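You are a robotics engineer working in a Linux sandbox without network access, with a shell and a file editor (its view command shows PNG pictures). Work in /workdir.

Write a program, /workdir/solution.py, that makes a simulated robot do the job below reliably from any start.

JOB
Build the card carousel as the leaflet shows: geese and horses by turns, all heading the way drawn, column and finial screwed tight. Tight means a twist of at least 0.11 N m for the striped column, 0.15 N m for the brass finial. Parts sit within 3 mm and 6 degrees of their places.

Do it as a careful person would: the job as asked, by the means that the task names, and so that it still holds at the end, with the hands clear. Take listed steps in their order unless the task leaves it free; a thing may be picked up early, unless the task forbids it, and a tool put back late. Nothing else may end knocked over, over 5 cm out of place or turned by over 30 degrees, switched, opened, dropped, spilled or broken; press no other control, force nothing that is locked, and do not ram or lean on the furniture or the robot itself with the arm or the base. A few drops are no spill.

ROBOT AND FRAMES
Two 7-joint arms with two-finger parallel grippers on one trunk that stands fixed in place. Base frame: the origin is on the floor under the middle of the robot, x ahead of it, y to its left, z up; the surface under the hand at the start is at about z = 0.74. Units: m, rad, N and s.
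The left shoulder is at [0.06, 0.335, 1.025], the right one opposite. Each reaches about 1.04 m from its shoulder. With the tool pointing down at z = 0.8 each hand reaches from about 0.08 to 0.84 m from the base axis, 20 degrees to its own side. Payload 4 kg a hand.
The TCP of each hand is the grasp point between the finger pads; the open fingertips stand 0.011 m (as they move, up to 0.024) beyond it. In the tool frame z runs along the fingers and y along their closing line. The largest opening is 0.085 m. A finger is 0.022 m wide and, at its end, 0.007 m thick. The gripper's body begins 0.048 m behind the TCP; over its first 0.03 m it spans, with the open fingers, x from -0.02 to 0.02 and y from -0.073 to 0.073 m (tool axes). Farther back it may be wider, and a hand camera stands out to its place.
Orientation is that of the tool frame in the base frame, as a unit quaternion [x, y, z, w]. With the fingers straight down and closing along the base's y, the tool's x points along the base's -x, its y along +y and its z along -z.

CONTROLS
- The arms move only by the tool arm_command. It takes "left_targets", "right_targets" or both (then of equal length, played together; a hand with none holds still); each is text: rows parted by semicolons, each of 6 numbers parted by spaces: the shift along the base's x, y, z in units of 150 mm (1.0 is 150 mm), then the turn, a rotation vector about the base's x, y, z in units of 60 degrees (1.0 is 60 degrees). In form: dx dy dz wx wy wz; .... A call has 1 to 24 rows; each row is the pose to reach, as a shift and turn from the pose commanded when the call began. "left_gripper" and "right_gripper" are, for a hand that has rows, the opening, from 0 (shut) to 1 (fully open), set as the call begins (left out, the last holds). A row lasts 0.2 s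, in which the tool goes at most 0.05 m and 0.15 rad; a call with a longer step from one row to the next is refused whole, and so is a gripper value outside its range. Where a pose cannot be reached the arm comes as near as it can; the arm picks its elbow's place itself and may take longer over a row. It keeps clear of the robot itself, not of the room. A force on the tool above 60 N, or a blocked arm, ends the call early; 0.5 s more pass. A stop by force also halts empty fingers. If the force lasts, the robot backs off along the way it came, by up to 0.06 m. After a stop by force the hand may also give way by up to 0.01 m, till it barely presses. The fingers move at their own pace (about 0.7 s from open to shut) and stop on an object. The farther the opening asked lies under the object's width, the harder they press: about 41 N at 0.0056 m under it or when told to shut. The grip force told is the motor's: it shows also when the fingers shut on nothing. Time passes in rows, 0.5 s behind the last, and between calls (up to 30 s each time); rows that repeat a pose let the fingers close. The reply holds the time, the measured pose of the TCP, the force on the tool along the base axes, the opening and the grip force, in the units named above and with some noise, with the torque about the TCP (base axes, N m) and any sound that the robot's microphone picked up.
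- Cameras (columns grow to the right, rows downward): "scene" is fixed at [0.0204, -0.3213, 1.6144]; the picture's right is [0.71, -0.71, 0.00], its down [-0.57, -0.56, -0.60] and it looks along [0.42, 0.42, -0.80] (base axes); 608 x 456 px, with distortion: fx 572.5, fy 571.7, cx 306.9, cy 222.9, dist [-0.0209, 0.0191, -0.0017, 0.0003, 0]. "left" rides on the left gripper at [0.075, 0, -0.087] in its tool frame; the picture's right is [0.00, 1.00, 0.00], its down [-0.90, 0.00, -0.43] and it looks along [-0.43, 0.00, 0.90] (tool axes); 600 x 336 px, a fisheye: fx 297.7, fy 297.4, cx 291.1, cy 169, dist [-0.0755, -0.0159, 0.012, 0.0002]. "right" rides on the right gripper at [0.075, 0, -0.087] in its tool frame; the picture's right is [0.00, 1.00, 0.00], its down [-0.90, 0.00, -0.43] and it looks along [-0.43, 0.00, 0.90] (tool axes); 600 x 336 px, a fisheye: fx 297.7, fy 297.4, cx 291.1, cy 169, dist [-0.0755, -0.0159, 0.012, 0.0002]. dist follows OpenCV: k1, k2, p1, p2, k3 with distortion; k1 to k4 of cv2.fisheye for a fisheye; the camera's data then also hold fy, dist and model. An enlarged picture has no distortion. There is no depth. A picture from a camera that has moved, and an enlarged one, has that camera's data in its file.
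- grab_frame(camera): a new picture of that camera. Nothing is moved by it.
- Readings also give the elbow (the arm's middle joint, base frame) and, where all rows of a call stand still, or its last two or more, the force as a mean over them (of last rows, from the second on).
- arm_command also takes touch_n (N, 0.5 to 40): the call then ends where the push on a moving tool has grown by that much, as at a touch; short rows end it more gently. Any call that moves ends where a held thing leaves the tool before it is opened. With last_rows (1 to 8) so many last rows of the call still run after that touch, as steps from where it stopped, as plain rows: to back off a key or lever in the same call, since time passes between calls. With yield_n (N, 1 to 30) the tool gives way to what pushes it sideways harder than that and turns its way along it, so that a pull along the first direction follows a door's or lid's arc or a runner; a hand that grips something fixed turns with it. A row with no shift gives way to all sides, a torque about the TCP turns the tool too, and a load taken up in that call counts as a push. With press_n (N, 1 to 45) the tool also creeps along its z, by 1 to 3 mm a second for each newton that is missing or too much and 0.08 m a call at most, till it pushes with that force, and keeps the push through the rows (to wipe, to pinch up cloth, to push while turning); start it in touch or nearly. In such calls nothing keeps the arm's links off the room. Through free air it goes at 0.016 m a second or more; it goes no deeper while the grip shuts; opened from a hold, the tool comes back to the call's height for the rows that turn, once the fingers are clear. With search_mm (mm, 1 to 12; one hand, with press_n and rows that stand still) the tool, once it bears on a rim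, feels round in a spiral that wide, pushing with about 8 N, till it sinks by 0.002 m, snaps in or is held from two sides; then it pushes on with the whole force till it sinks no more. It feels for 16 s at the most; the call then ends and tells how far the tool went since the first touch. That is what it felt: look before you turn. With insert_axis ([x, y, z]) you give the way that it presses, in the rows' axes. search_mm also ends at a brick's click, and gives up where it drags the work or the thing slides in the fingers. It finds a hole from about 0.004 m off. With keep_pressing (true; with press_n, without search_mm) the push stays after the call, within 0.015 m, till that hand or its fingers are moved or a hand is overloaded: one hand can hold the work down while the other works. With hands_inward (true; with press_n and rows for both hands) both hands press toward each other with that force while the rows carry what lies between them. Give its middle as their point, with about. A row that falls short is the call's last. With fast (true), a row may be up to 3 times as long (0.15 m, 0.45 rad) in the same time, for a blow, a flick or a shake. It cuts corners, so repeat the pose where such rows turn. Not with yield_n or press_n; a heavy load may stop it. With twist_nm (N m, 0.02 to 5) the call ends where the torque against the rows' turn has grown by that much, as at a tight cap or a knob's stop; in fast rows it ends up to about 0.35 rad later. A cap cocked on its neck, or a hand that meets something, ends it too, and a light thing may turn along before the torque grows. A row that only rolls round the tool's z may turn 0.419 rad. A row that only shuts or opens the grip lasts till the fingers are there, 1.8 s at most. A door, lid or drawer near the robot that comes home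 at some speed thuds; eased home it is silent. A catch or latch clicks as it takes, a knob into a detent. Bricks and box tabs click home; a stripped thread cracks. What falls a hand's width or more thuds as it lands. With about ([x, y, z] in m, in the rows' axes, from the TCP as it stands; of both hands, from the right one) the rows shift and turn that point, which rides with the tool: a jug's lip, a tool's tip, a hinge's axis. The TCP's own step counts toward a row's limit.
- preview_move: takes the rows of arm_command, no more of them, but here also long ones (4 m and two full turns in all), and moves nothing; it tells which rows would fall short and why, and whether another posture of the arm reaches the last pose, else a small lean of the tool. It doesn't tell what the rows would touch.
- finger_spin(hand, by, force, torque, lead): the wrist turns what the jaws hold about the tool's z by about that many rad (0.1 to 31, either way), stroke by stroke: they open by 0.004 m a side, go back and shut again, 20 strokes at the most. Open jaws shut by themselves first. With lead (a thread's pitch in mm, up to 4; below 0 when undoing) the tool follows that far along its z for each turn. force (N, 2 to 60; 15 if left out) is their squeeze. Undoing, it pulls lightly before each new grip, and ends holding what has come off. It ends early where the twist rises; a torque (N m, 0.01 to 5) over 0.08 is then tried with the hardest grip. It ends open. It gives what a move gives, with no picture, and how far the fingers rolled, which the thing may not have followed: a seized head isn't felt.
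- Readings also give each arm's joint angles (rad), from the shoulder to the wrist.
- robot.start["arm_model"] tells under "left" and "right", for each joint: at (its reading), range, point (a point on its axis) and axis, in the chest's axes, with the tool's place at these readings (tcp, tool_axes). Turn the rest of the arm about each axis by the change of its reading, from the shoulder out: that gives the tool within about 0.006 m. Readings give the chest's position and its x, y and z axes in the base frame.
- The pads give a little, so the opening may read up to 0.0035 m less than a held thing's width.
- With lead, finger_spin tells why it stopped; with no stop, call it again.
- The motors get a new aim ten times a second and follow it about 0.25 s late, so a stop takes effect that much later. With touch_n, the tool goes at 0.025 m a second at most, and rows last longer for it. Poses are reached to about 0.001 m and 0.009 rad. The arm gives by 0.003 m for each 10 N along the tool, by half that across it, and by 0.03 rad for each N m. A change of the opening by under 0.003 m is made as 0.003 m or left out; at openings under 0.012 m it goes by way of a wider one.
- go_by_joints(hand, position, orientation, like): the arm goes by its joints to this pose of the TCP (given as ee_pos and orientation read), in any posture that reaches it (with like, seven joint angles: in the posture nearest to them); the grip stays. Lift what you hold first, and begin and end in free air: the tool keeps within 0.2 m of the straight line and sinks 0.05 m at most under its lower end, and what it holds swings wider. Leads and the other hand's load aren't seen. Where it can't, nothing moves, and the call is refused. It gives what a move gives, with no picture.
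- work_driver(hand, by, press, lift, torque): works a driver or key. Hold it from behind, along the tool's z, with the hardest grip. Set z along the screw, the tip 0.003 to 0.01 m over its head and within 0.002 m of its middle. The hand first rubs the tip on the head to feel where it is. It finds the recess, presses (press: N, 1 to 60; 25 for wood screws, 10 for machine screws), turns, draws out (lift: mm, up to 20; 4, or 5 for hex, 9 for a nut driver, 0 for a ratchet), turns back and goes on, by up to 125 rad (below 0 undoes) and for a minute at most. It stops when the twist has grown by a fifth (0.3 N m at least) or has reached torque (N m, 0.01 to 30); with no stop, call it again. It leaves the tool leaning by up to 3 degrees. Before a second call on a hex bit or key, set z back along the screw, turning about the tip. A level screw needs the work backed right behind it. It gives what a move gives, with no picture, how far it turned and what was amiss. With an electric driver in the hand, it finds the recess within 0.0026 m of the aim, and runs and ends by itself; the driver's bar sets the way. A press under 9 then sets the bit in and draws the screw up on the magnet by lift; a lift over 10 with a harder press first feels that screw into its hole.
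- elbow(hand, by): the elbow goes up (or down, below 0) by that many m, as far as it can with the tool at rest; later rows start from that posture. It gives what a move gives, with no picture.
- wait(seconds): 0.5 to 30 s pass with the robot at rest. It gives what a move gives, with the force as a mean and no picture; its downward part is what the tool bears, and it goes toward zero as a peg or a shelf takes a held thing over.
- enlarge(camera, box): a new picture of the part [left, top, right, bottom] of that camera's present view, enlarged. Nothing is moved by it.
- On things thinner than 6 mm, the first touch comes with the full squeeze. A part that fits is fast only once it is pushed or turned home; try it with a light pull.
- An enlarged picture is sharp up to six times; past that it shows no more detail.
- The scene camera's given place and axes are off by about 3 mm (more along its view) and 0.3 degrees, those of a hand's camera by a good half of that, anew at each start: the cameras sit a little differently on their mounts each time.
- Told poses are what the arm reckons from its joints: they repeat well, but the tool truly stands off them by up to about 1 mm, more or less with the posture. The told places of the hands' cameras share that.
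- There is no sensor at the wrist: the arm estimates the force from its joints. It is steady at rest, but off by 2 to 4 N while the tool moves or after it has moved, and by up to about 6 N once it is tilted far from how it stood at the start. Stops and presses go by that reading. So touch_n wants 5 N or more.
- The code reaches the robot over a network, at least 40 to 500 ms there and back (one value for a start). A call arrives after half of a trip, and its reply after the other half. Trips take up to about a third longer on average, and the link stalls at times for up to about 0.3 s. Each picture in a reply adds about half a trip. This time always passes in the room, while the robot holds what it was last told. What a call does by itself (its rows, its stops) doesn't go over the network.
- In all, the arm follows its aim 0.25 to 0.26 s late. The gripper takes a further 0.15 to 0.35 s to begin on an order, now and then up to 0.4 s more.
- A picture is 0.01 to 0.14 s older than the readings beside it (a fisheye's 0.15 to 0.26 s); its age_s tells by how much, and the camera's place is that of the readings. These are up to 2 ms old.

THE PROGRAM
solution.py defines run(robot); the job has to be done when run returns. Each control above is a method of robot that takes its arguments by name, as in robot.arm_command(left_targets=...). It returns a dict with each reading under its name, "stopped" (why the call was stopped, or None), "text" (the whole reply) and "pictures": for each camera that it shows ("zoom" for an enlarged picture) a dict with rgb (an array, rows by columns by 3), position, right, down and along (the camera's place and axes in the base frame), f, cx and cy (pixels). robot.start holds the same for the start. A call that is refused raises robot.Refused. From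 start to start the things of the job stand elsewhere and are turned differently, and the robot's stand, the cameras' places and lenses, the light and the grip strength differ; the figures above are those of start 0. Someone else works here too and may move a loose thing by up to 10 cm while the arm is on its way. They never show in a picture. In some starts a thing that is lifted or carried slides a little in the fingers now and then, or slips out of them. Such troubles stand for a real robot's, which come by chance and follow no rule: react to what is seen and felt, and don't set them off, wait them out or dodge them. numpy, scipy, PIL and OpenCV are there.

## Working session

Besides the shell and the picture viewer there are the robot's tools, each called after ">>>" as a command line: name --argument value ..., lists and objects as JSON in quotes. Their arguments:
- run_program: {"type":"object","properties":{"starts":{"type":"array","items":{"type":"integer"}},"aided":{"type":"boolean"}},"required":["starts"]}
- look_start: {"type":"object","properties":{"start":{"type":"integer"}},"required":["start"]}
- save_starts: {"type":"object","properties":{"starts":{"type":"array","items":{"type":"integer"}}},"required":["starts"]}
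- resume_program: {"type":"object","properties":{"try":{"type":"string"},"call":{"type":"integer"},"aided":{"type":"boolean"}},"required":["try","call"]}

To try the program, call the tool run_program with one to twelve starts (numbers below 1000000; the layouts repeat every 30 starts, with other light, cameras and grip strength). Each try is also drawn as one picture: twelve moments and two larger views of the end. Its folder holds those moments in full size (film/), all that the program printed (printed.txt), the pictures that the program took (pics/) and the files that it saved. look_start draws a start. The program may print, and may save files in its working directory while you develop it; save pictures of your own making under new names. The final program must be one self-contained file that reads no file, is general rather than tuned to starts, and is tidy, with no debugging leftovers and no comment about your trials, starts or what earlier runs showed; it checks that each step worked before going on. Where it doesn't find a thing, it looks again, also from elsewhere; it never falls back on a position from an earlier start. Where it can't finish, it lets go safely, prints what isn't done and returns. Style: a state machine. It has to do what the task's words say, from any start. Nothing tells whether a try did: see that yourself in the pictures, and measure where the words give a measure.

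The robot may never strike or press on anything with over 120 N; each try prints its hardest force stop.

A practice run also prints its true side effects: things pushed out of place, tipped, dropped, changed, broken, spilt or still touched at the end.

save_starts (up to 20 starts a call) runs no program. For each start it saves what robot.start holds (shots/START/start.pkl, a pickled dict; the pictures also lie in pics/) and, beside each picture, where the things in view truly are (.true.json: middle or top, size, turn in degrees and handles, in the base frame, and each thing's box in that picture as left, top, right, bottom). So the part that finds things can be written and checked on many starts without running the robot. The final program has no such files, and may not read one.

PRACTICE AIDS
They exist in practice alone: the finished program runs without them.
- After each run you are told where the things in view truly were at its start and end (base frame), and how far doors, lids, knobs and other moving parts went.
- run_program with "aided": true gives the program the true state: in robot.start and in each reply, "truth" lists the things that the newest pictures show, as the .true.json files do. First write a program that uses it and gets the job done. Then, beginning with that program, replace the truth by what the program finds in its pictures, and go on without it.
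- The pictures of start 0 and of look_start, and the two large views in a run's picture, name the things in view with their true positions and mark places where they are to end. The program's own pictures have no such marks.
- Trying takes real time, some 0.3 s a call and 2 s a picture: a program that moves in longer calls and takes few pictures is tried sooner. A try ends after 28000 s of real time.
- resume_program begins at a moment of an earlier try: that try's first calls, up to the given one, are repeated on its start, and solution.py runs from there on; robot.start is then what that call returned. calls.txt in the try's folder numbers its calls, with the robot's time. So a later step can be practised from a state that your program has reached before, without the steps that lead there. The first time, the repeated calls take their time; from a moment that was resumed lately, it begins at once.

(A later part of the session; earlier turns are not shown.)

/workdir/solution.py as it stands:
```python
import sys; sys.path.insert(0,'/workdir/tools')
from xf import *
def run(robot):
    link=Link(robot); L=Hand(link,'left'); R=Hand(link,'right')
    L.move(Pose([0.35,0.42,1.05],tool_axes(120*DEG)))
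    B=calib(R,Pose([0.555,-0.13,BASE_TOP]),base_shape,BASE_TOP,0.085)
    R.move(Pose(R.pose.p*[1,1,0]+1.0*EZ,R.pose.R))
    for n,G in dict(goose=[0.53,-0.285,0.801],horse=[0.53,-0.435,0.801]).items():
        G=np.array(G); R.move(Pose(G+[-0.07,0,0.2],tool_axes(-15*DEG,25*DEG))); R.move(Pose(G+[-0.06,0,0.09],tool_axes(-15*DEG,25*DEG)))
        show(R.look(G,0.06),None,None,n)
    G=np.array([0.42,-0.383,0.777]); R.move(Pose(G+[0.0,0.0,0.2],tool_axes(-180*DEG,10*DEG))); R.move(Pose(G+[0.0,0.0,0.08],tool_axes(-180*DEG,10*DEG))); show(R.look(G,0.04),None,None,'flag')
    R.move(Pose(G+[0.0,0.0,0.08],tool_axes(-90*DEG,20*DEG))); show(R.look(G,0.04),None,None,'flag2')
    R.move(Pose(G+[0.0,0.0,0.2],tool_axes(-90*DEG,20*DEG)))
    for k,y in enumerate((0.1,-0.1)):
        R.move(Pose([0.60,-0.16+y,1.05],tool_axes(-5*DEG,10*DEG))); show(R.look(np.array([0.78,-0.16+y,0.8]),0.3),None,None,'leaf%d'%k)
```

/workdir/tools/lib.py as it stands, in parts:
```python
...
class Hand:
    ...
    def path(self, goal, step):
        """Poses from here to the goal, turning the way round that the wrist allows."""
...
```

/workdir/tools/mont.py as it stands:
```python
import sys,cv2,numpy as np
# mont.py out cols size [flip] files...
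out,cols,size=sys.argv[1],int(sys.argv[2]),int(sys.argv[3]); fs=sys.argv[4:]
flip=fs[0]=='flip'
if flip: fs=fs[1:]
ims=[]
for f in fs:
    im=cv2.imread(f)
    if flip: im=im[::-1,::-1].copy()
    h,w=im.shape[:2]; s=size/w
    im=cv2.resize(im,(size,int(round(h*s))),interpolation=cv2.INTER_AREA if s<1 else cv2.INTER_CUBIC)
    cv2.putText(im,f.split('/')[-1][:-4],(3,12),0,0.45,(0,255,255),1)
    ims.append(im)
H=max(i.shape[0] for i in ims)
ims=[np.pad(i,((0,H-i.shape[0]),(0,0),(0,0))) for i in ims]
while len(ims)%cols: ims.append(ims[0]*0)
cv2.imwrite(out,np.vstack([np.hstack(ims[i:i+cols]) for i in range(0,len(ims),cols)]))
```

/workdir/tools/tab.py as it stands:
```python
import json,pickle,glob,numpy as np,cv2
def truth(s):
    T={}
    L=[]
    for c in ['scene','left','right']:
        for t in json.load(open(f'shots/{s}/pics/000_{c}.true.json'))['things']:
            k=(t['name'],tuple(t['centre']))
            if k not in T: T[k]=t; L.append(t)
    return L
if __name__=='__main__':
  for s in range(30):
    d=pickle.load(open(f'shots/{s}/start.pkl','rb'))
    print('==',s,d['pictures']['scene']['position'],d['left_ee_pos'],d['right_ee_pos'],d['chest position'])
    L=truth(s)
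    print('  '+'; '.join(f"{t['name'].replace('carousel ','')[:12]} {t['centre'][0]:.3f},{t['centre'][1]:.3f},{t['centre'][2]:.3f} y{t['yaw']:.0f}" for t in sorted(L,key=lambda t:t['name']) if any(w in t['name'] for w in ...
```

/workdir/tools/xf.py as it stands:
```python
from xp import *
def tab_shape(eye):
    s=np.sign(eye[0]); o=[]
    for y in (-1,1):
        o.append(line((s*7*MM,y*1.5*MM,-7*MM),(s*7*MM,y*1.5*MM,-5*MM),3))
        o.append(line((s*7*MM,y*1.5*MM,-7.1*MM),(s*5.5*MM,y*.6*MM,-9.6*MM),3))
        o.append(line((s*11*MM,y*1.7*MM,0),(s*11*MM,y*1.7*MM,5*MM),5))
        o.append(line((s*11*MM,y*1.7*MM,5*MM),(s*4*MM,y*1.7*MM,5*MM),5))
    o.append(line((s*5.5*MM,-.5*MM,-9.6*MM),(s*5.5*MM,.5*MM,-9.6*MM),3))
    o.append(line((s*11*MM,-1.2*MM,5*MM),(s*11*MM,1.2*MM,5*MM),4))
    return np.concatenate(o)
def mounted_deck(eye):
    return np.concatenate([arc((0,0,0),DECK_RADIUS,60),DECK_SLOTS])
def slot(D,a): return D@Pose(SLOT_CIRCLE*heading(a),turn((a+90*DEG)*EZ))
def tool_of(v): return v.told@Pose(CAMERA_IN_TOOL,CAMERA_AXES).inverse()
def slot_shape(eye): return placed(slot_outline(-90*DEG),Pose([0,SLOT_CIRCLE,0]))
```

```bash
cd /workdir && cat runs/009_start13/solution.py; echo ------; cat runs/011_start13/solution.py; echo -----; cat runs/011_start13/printed.txt | cut -c1-250 | head -40; echo ------; cat runs/014_start13/solution.py
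```

```text
import sys; sys.path.insert(0,'/workdir/tools')
from xp import *
def run(robot):
    T=things(robot.start); link=Link(robot); L=Hand(link,'left'); R=Hand(link,'right')
    B=Pose(at_height(T['base'],BASE_TOP)); out={}
    L.move(Pose([0.4,0.35,1.05],tool_axes(0)))
    for h in (R,L):
        vs=[];ps=[]
        toward=bearing(B.p-SHOULDER[h.side])
        for i,(yaw,tilt,z) in enumerate([(40,0,.13),(90,30,.11),(130,-10,.12),(190,0,.14),(260,25,.11),(310,0,.12)]):
            h.move(Pose(B.p+z*EZ,tool_axes(toward+h.sense*yaw*DEG,tilt*DEG)))
            v=h.look(B.p,0.085); p,s=slide(v,base_shape,B,(6*MM,6*MM,0),MM); p,q=fit([v],base_shape,p,[3*MM,3*MM,3*MM,.3*DEG,.3*DEG,0])
            print(h.side,i,p.p*1000,s,q,h.reading('joint angles'),np.array(h.posture(h.pose)),(h.pose.inverse()@v.told).p*1000); vs.append(v); ps.append(p); show(v,base_shape,p,f'c{h.side}{i}')
        b=h.calibrate(vs,base_shape,ps); print('cal',b.p*1000,h.mount_error*1000,h.calibration_misfit); out[h.side]=(b.p,h.mount_error)
        print(np.array([(fit([v],base_shape,b,[3*MM,3*MM,3*MM,0,0,0])[0].p-b.p)*1000 for v in vs]).T)
        for k in range(4):
            link.call('wait',seconds=0.5); v=h.look(B.p,0.085); d=h.pose.inverse()@v.told
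            print(' rest',h.pose.p*1000,v.told.p*1000,d.p*1000,turn_vector(d.R@CAMERA_AXES.T)*1000)
        for d in [0.3,0.3,0.3,-0.3,-0.3,-0.3,-0.3,0.1,0.1,0.1]:
            a=h.pose; h.send([[d*MM,0,0,0,0,0]]*2); print(' step',d,(h.pose.p-a.p)*1000,turn_vector(h.pose.R@a.R.T)*1000)
        h.move(Pose(B.p+[-0.1,0.25*h.sense,0.25],tool_axes(h.sense*20*DEG)))
    pickle.dump(out,open('/workdir/out/cal.pkl','wb'))
    B=out['left'][0]
    def put(h,goal,point):
        h.move(goal); h.settle(goal,point); print('  settled',(h.pose.point(point)-goal.point(point))*1000)
    # washer
    A=tool_axes(45*DEG); W=Pose(at_height(T['washer'],WASHER_PEG_TOP))
    L.move(Pose(W.p+0.08*EZ,A)); L.grip(0.045); v=L.look(W.p,0.03)
    W,s=slide(v,washer_shape,W,(5*MM,5*MM,0),0.5*MM); W,q=fit([v],washer_shape,W,[2*MM]*3+[0]*3); print('washer',W.p*1000,s,q)
    put(L,Pose(W.p+(fingertip_reach(0.032)-5*MM)*EZ,A),np.zeros(3)); L.grip(0.028); say(L,'grip')
    held=L.pose.inverse()@W
    L.shift(0.075*EZ); say(L,'lift'); L.move(Pose(at_height(B,0.85),A))
    v=L.look((L.pose@held).p,0.03); W,q=fit([v],washer_shape,L.pose@held,[2*MM]*3+[3*DEG,3*DEG,0]); show(v,washer_shape,W,'washer_held')
    print('held',held.p*1000,(L.pose.inverse()@W).p*1000,q,W.lean/DEG); held=L.pose.inverse()@W
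    put(L,Pose(at_height(B,SPINDLE_TOP+7*MM)-A@held.p,A),held.p); say(L)
    L.shift(-0.052*EZ,touch_n=6); say(L,'down'); L.grip(0.045); L.shift(0.08*EZ); v=L.look(B,0.04); show(v,washer_shape,Pose(B+4*MM*EZ),'washer_on')
    # deck
    D=Pose(at_height(T['deck'],MAT_Z+DECK_HEIGHT))
    L.move(Pose(D.p+0.14*EZ,A)); v=L.look(D.p,0.11)
    D,s=slide(v,deck_shape,D,(40*MM,40*MM,0),2*MM)
    D,s=max((slide(v,deck_shape,D.nudged([0,0,0,0,0,a*DEG]),(2*MM,2*MM,0),MM) for a in range(-30,30,2)),key=lambda r:r[1])
    D,q=fit([v],deck_shape,D,[2*MM]*3+[DEG,DEG,2*DEG]); print('deck',D.p*1000,D.yaw/DEG,s,q)
    put(L,Pose(D.p+(fingertip_reach(0.03)+2*MM)*EZ,A),np.zeros(3)); L.grip(0.0); say(L,'grip')
    held=L.pose.inverse()@D
    L.shift(0.085*EZ); say(L,'lift'); L.move(Pose(at_height(B,0.865),A))
    v=L.look((L.pose@held).p,0.08); D,q=fit([v],deck_shape,L.pose@held,[2*MM]*3+[3*DEG,3*DEG,3*DEG]); show(v,deck_shape,D,'deck_held')
    print('held',held.p*1000,(L.pose.inverse()@D).p*1000,q,D.lean/DEG); held=L.pose.inverse()@D
    put(L,Pose(at_height(B,SPINDLE_TOP+14*MM)-A@held.p,A),held.p); say(L)
    L.shift(-0.048*EZ,touch_n=6); say(L,'down'); L.grip(0.045); L.shift(0.1*EZ); v=L.look(B,0.08)
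    D,q=fit([v],deck_shape,Pose(at_height(B,DECK_TOP),D.R),[2*MM]*3+[3*DEG,3*DEG,3*DEG]); show(v,deck_shape,D,'deck_on'); print('deck on',D.p*1000,D.yaw/DEG,q)
    # column
    C=Pose(at_height(T['column'],MAT_Z+COLUMN_HEIGHT))
    L.move(Pose(C.p+0.1*EZ,A)); v=L.look(C.p-0.015*EZ,0.05)
    C,s=slide(v,column_shape,C,(6*MM,6*MM,0),MM); C,q=fit([v],column_shape,C,[2*MM]*3+[0]*3); print('col',C.p*1000,s,q); show(v,column_shape,C,'col')
    put(L,Pose(C.p+(fingertip_reach(0.03)-19*MM)*EZ,A),np.zeros(3)); L.grip(0.0); say(L,'grip')
    held=L.pose.inverse()@C
    L.shift(0.075*EZ); say(L,'lift')
    v=L.look((L.pose@held).p-0.015*EZ,0.08); C,q=fit([v],column_shape,L.pose@held,[2*MM]*3+[3*DEG,3*DEG,0]); show(v,column_shape,C,'col_held')
    print('held',held.p*1000,(L.pose.inverse()@C).p*1000,q,C.lean/DEG)
    foot=held.point(-COLUMN_HEIGHT*EZ)
    put(L,Pose(at_height(B,SPINDLE_TOP+4*MM)-A@foot,A),foot); say(L)
    L.shift(-0.02*EZ,touch_n=6); say(L,'down'); print('foot',L.pose.point(foot)*1000)
    for i in range(3):
        r=link.call('finger_spin',hand='left',by=31,force=30,torque=0.2,lead=1.25); say(L,'spin'); print('foot',L.pose.point(foot)*1000)
        v=L.look(B+0.03*EZ,0.08); show(v,None,None,f'spin{i}')
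        if r['stopped'] or 'twist' in r['text']: break
    print(r['text'])
    L.grip(0.045); L.shift(0.09*EZ)
    v=L.look(B,0.08); show(v,deck_shape,D,'col_on')
------
import sys; sys.path.insert(0,'/workdir/tools')
from xp import *
def run(robot):
    link,L,R,out=resume(robot); T=out['T']; B=out['left'][0]; A=tool_axes(45*DEG)
    C=Pose(at_height(T['column'],MAT_Z+COLUMN_HEIGHT))
    L.move(Pose(C.p+0.1*EZ,A)); v=L.look(C.p-0.015*EZ,0.05)
    C,s=slide(v,column_shape,C,(6*MM,6*MM,0),MM); C,q=fit([v],column_shape,C,[2*MM]*2+[0]*4); print('col',C.p*1000,s,q)
    put(L,Pose(C.p+(fingertip_reach(0.03)-15*MM)*EZ,A)); L.grip(0.0); say(L,'grip')
    held=L.pose.inverse()@C
    L.shift(0.075*EZ)
    foot=held.point(-COLUMN_HEIGHT*EZ)
    put(L,Pose(at_height(B,SPINDLE_TOP+4*MM)-A@foot,A),foot); say(L)
    L.shift(-0.02*EZ,touch_n=6); print('foot',L.pose.point(foot)*1000); say(L,'TOUCH')
    for i in range(5):
        r=link.call('finger_spin',hand='left',by=8,force=30,lead=1.25); say(L,'spin')
        v=L.look(B+0.03*EZ,0.08); D=Pose(at_height(B,DECK_TOP)); 
        D,s=max((slide(v,lambda e:DECK_SLOTS,D.nudged([0,0,0,0,0,a*DEG]),(3*MM,3*MM,0),MM) for a in range(-30,30,1)),key=lambda r:r[1]); print('deck',D.p*1000,D.yaw/DEG)
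        if r['stopped']: break
    L.move(Pose(L.pose.p,tool_axes(200*DEG))); L.grip(0)
    for k in range(40):
        L.send([[0,0,0,0,0,-0.03*i] for i in (1,2,2,2,2)],press_n=15)
        print(k,'yaw %.1f'%(L.pose.yaw/DEG),end=' '); say(L)
    v=L.look(B+0.03*EZ,0.08); show(v,None,None,'end')
-----
col [506.46  14.44 830.  ] 0.7874491803520332 0.8125
  at [-0.86  0.16 -0.11]
grip left p [505.8  14.6 838.8] F [ 0.1 -1.  -0.5] T [ 0.07  0.   -0.1 ] w 29.9 19.3 None []
  at [-0.28 -0.53  0.1 ]
 left p [ 466.  -119.9  905.9] F [-0.2 -1.5  1.1] T [0.33 0.11 0.03] w 29.9 20.0 None []
foot [ 466.67 -121.46  803.1 ]
TOUCH left p [ 466.3 -120.6  892.9] F [-0.4 -0.6  0.5] T [ 0.19 -0.05  0.07] w 29.9 19.7 stopped in row 2 (left hand): the force on the tool changed by as much as was asked; the commanded pose now lies on the row's line, as far along as the tool got 
spin left p [ 465.7 -120.1  892.3] F [-0.4  0.8  0.5] T [-0.17 -0.01  0.01] w 44.7 0.1 None ['fingers rolled: 7.994', 'strokes: 5']
deck [ 465.29 -121.05  783.  ] -12.999999999999998
spin left p [ 465.5 -120.   892.1] F [-0.5  0.   0.6] T [ 0.06  0.03 -0.04] w 44.7 0.0 None ['fingers rolled: 7.994', 'strokes: 4']
deck [ 465.03 -122.    783.  ] -14.0
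spin left p [ 465.1 -119.8  891.9] F [-0.6 -1.   0.4] T [ 0.19 -0.14  0.05] w 44.7 0.0 it turns too hard, or the strokes slip, at about 0.19 N m ['fingers rolled: 3.124', 'strokes: 3', 'stopped: it turns too hard, or the strokes slip, at about 0.19 N
deck [ 464.25 -120.39  783.  ] 29.000000000000004
0 yaw 17.0  left p [ 465.6 -119.6  891.3] F [-4.9  5.6 14.5] T [0.19 0.04 0.06] w 29.6 19.7 None []
1 yaw 13.6  left p [ 465.7 -119.7  890.9] F [-3.5  4.6 15. ] T [0.11 0.03 0.08] w 29.6 19.7 None []
2 yaw 10.1  left p [ 465.8 -119.7  890.4] F [-2.9  3.4 14.6] T [0.06 0.04 0.1 ] w 29.6 19.9 None []
3 yaw 6.8  left p [ 465.9 -120.   889.6] F [-3.6  2.9 15.1] T [ 0.24 -0.1   0.15] w 29.9 20.0 None []
4 yaw 3.2  left p [ 466.1 -120.2  888.7] F [-3.6  3.1 15.3] T [ 0.15 -0.12  0.16] w 29.9 19.9 None []
5 yaw -0.2  left p [ 466.1 -120.2  888.2] F [-3.9  3.9 15. ] T [ 0.18 -0.15  0.17] w 29.9 19.8 None []
6 yaw -3.7  left p [ 466.5 -120.3  887.3] F [-2.4  2.2 14.3] T [ 0.17 -0.09  0.19] w 29.9 19.8 None []
7 yaw -7.1  left p [ 466.8 -120.1  886.8] F [-1.4  2.8 16. ] T [0.16 0.03 0.3 ] w 29.6 19.7 None []
8 yaw -10.3  left p [ 466.4 -120.5  886.5] F [-1.5  3.2 14.9] T [0.21 0.08 0.35] w 29.3 20.1 None []
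9 yaw -13.4  left p [ 466.7 -120.4  885.6] F [-1.5  2.3 14.3] T [0.17 0.04 0.39] w 29.6 20.1 None []
10 yaw -17.4  left p [ 467.1 -120.6  884.7] F [-1.7  3.3 14.7] T [0.11 0.12 0.17] w 29.9 20.3 None []
11 yaw -20.6  left p [ 466.9 -120.9  884. ] F [-2.7  2.7 15.3] T [ 0.15 -0.05  0.24] w 29.9 19.7 None []
12 yaw -24.2  left p [ 467.1 -121.   883.3] F [-2.3  1.5 14.9] T [ 0.2  -0.21  0.23] w 29.9 19.8 None []
13 yaw -27.4  left p [ 467.  -121.   882.8] F [-2.   1.  14.3] T [ 0.28 -0.19  0.42] w 29.6 19.6 None []
14 yaw -30.7  left p [ 467.  -121.   882.8] F [ 0.1  1.3 14.8] T [0.17 0.16 0.44] w 29.6 20.4 None []
15 yaw -34.0  left p [ 466.9 -121.2  882.5] F [ 0.2  1.  14.7] T [0.13 0.26 0.49] w 29.6 19.6 None []
16 yaw -37.4  left p [ 466.9 -121.3  882.5] F [-0.9  2.  15.6] T [0.09 0.05 0.51] w 29.6 19.9 None []
17 yaw -40.9  left p [ 467.2 -121.7  882.5] F [-1.4  1.5 13.4] T [-0.23 -0.13  0.51] w 29.9 19.8 None []
18 yaw -44.4  left p [ 467.6 -121.7  882.8] F [-1.1  2.9 15. ] T [-0.2  -0.02  0.43] w 29.9 19.9 None []
19 yaw -47.6  left p [ 467.7 -121.9  882.8] F [-0.8 -0.1 14.1] T [-0.15 -0.03  0.47] w 29.9 20.0 None []
20 yaw -51.4  left p [ 467.6 -122.   882.8] F [-2.3  1.6 16.3] T [-0.08 -0.09  0.43] w 29.6 19.7 None []
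21 yaw -54.9  left p [ 467.6 -121.9  882.8] F [-2.6  0.5 15.7] T [ 0.26 -0.13  0.38] w 29.6 19.5 None []
22 yaw -58.2  left p [ 467.6 -121.9  882.9] F [-3.   0.5 15.3] T [ 0.32 -0.26  0.41] w 29.6 20.1 None []
23 yaw -61.3  left p [ 467.6 -122.1  882.9] F [-0.8  0.  15.3] T [0.09 0.01 0.57] w 29.6 19.9 None []
24 yaw -65.1  left p [ 467.5 -122.2  882.8] F [-1.2  0.2 15.2] T [-0.02 -0.11  0.49] w 29.9 19.8 None []
25 yaw -68.5  left p [ 467.2 -122.3  882.9] F [-0.6 -1.4 14.8] T [0.16 0.06 0.39] w 29.9 19.7 None []
26 yaw -72.2  left p [ 467.1 -122.2  882.9] F [-1.1  1.  15.4] T [0.15 0.11 0.45] w 29.9 20.2 None []
------
import sys; sys.path.insert(0,'/workdir/tools')
from xf import *
def run(robot):
    link,L,R,out=resume(robot); T=out['T']; B=out['right'][0]
    A=tool_axes(-90*DEG,30*DEG)
    held=Pose([0.4414,-0.2746,0.8449],A).inverse()@Pose([0.4419,-0.2734,0.760],turn(-90*DEG*EZ))
    D=Pose(at_height(B,DECK_TOP)+[-.002,0,0],turn(30*DEG*EZ))
    S=slot(D,180*DEG)
    R.move((S@held.inverse()).shifted(0.06*EZ)); R.move((S@held.inverse()).shifted(0.035*EZ))
    v=R.look(D.p,0.08)
    D,s=max((slide(v,mounted_deck,D.nudged([0,0,0,0,0,a*DEG]),(4*MM,4*MM,0),MM) for a in range(-10,10,1)),key=lambda r:r[1])
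    D,q=fit([v],mounted_deck,D,[2*MM,2*MM,2*MM,0,0,2*DEG]); print('deck',D.p*1000,D.yaw/DEG,s,q); show(v,mounted_deck,D,'a')
    S=slot(D,180*DEG)
    v=R.look(S.p+0.015*EZ,0.03); F0=tool_of(v)@held; print('tool',(tool_of(v).p-R.pose.p)*1000, turn_vector(tool_of(v).R@R.pose.R.T)/DEG)
    F,s=slide(v,tab_shape,F0,(2*MM,2*MM,0),0.25*MM); F,q=fit([v],tab_shape,F,[2*MM,MM,0,0,0,0]); print('tab',(F0.inverse()@F).p*1000,s,q); show(v,tab_shape,F,'b')
    S2,q=fit([v],slot_shape,S,[MM,MM,0,0,0,0]); print('slot',(S.inverse()@S2).p*1000,q); S=S2
    held=tool_of(v).inverse()@F
    G=(S@held.inverse())
    put(R,G.shifted(0.012*EZ),held.p); v=R.look(S.p,0.025); show(v,tab_shape,tool_of(v)@held,'c'); print('cam',(S.inverse()@tool_of(v)@held).p*1000)
    for k in range(20):
        R.shift(-0.001*EZ); print((S.inverse()@R.pose@held).p*1000,end=' '); say(R)
        if R.force[2]>14: break
    v=R.look(S.p,0.025); show(v,tab_shape,tool_of(v)@held,'d')
    for k in range(9):
        R.shift(0.001*EZ); print((S.inverse()@R.pose@held).p*1000,end=' '); say(R)
```

```bash
cd /workdir && python3 tools/mont.py out/m.png 4 380 runs/009_start13/washer_held.png runs/009_start13/deck_held.png runs/009_start13/col_held.png runs/009_start13/col_on.png runs/012_start13/a.png runs/012_start13/d.png runs/014_start13/a.png runs/014_start13/b.png runs/018_start7/goose.png runs/018_start7/flag.png runs/018_start7/flag2.png runs/018_start7/leaf0.png
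```

```text
(no output)
```

View /workdir/out/m.png

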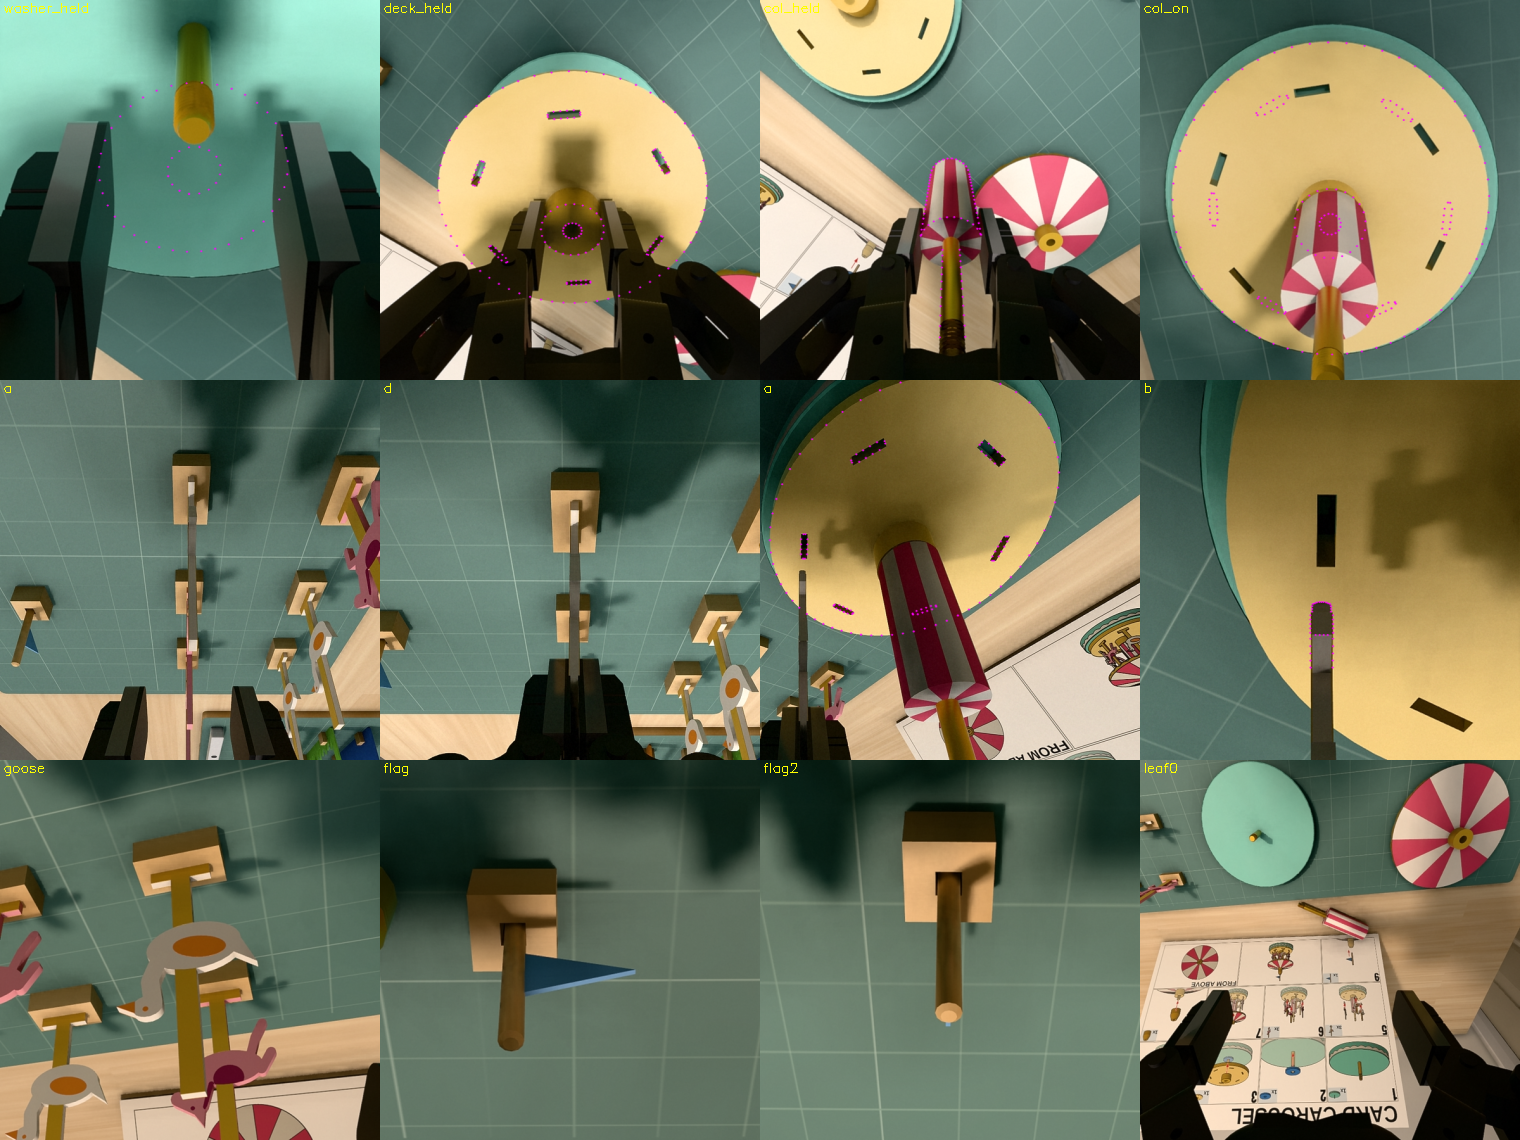

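```bash
cd /workdir && cat runs/016_start40/solution.py; python3 - <<'E'
import sys; sys.path.insert(0,'tools')
from tab import *
import pickle,glob
mine=('carousel','striped','brass finial','plastic washer','pennant flag')
rows=[]
def do(L,s):
    b=[t for t in L if t['name']=='carousel base'][0]
    for t in L:
        if t['name'].startswith(mine): continue
        c=np.array(t['centre'])-b['centre']; a=np.radians(t['yaw']); sz=t['size']
        hy=abs(np.sin(a))*sz[0]/2+abs(np.cos(a))*sz[1]/2
        rows.append((abs(c[1])-hy,s,t['name'],c[:2].round(2),t['foot_top_z']))
for s in range(30): do(truth(s),s)
for f in sorted(glob.glob('runs/01[56]_*/survey.pkl')):
    T={}
    for o in pickle.load(open(f,'rb')):
        for t in o['truth']: T[(t['name'],tuple(np.round(t['centre'],2)))]=t
    do(list(T.values()),f[-13:-11])
rows.sort(key=lambda r:r[0])
for r in rows[:14]: print(r)
print('tall');
for r in sorted(rows,key=lambda r:-r[4][1])[:12]: print(r)
print('plus y'); 
for r in [r for r in rows if r[3][1]>0][:8]: print(r)
E
```

```text
import sys; sys.path.insert(0,'/workdir/tools')
from xp import *
def overlook(h,x,y,z=1.12):
    c=[]
    for yaw in np.arange(0,360,15)*DEG:
        A=tool_axes(yaw,-25*DEG); P=Pose(np.array([x,y,z])-A@CAMERA_IN_TOOL,A)
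        c.append((h.strain(P)+0.2*abs(h.posture(P)[3])+0.2*abs(h.posture(P)[1]),P))
    s,P=min(c,key=lambda r:r[0]); h.move(P)
    r=h.link.call('grab_frame',camera=h.side); return r
def run(robot):
    link=Link(robot); L=Hand(link,'left'); R=Hand(link,'right'); out=[]
    def keep(h,r): out.append(dict(side=h.side,pic=r['pictures'][h.side],truth=r.get('truth'),q=h.reading('joint angles'),tool=(h.pose.p,h.pose.R)))
    R.move(Pose([0.35,-0.42,1.05],tool_axes(-120*DEG)))
    for x,y in [(0.36,0.24),(0.62,0.24),(0.52,0.02)]: keep(L,overlook(L,x,y))
    L.move(Pose([0.35,0.42,1.05],tool_axes(120*DEG)))
    for x,y in [(0.36,-0.2),(0.60,-0.28),(0.5,-0.02)]: keep(R,overlook(R,x,y))
    B=[t for o in out for t in o['truth'] if 'leaflet' in t['name']][0]['centre']
    R.move(Pose([B[0]-0.22,B[1],1.0],tool_axes(-5*DEG,35*DEG)))
    show(R.look(np.array(B),0.2),None,None,'leaflet')
    pickle.dump(out,open('survey.pkl','wb'))
(np.float64(0.47500000000000003), 13, 'scalloped mount', array([ 0.11, -0.55]), [0.749, 0.849])
(np.float64(0.47500000000000003), '43', 'tree layer', array([ 0.06, -0.55]), [0.749, 0.849])
(np.float64(0.47500000000000003), '43', 'scalloped mount', array([ 0.11, -0.55]), [0.749, 0.849])
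(np.float64(0.47550000000000003), '43', 'battery light bar', array([ 0.01, -0.55]), [0.749, 0.765])
(np.float64(0.47800000000000004), 4, 'tree layer', array([ 0.06, -0.55]), [0.749, 0.849])
(np.float64(0.47800000000000004), 4, 'scalloped mount', array([ 0.11, -0.55]), [0.749, 0.849])
(np.float64(0.47800000000000004), '34', 'tree layer', array([ 0.06, -0.55]), [0.749, 0.849])
(np.float64(0.47800000000000004), '34', 'scalloped mount', array([ 0.11, -0.55]), [0.749, 0.849])
(np.float64(0.47850000000000004), 4, 'battery light bar', array([ 0.02, -0.55]), [0.749, 0.765])
(np.float64(0.47850000000000004), '34', 'battery light bar', array([ 0.02, -0.55]), [0.749, 0.765])
(np.float64(0.47900000000000004), 1, 'tree layer', array([ 0.08, -0.55]), [0.749, 0.849])
(np.float64(0.47900000000000004), '31', 'tree layer', array([ 0.08, -0.55]), [0.749, 0.849])
(np.float64(0.47900000000000004), '31', 'scalloped mount', array([ 0.13, -0.55]), [0.749, 0.849])
(np.float64(0.47950000000000004), 1, 'battery light bar', array([ 0.03, -0.55]), [0.749, 0.765])
tall
(np.float64(0.47500000000000003), 13, 'scalloped mount', array([ 0.11, -0.55]), [0.749, 0.849])
(np.float64(0.47500000000000003), '43', 'tree layer', array([ 0.06, -0.55]), [0.749, 0.849])
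(np.float64(0.47500000000000003), '43', 'scalloped mount', array([ 0.11, -0.55]), [0.749, 0.849])
(np.float64(0.47800000000000004), 4, 'tree layer', array([ 0.06, -0.55]), [0.749, 0.849])
(np.float64(0.47800000000000004), 4, 'scalloped mount', array([ 0.11, -0.55]), [0.749, 0.849])
(np.float64(0.47800000000000004), '34', 'tree layer', array([ 0.06, -0.55]), [0.749, 0.849])
(np.float64(0.47800000000000004), '34', 'scalloped mount', array([ 0.11, -0.55]), [0.749, 0.849])
(np.float64(0.47900000000000004), 1, 'tree layer', array([ 0.08, -0.55]), [0.749, 0.849])
(np.float64(0.47900000000000004), '31', 'tree layer', array([ 0.08, -0.55]), [0.749, 0.849])
(np.float64(0.47900000000000004), '31', 'scalloped mount', array([ 0.13, -0.55]), [0.749, 0.849])
(np.float64(0.48000000000000004), 11, 'tree layer', array([ 0.08, -0.55]), [0.749, 0.849])
(np.float64(0.48000000000000004), 11, 'scalloped mount', array([ 0.13, -0.55]), [0.749, 0.849])
plus y
```

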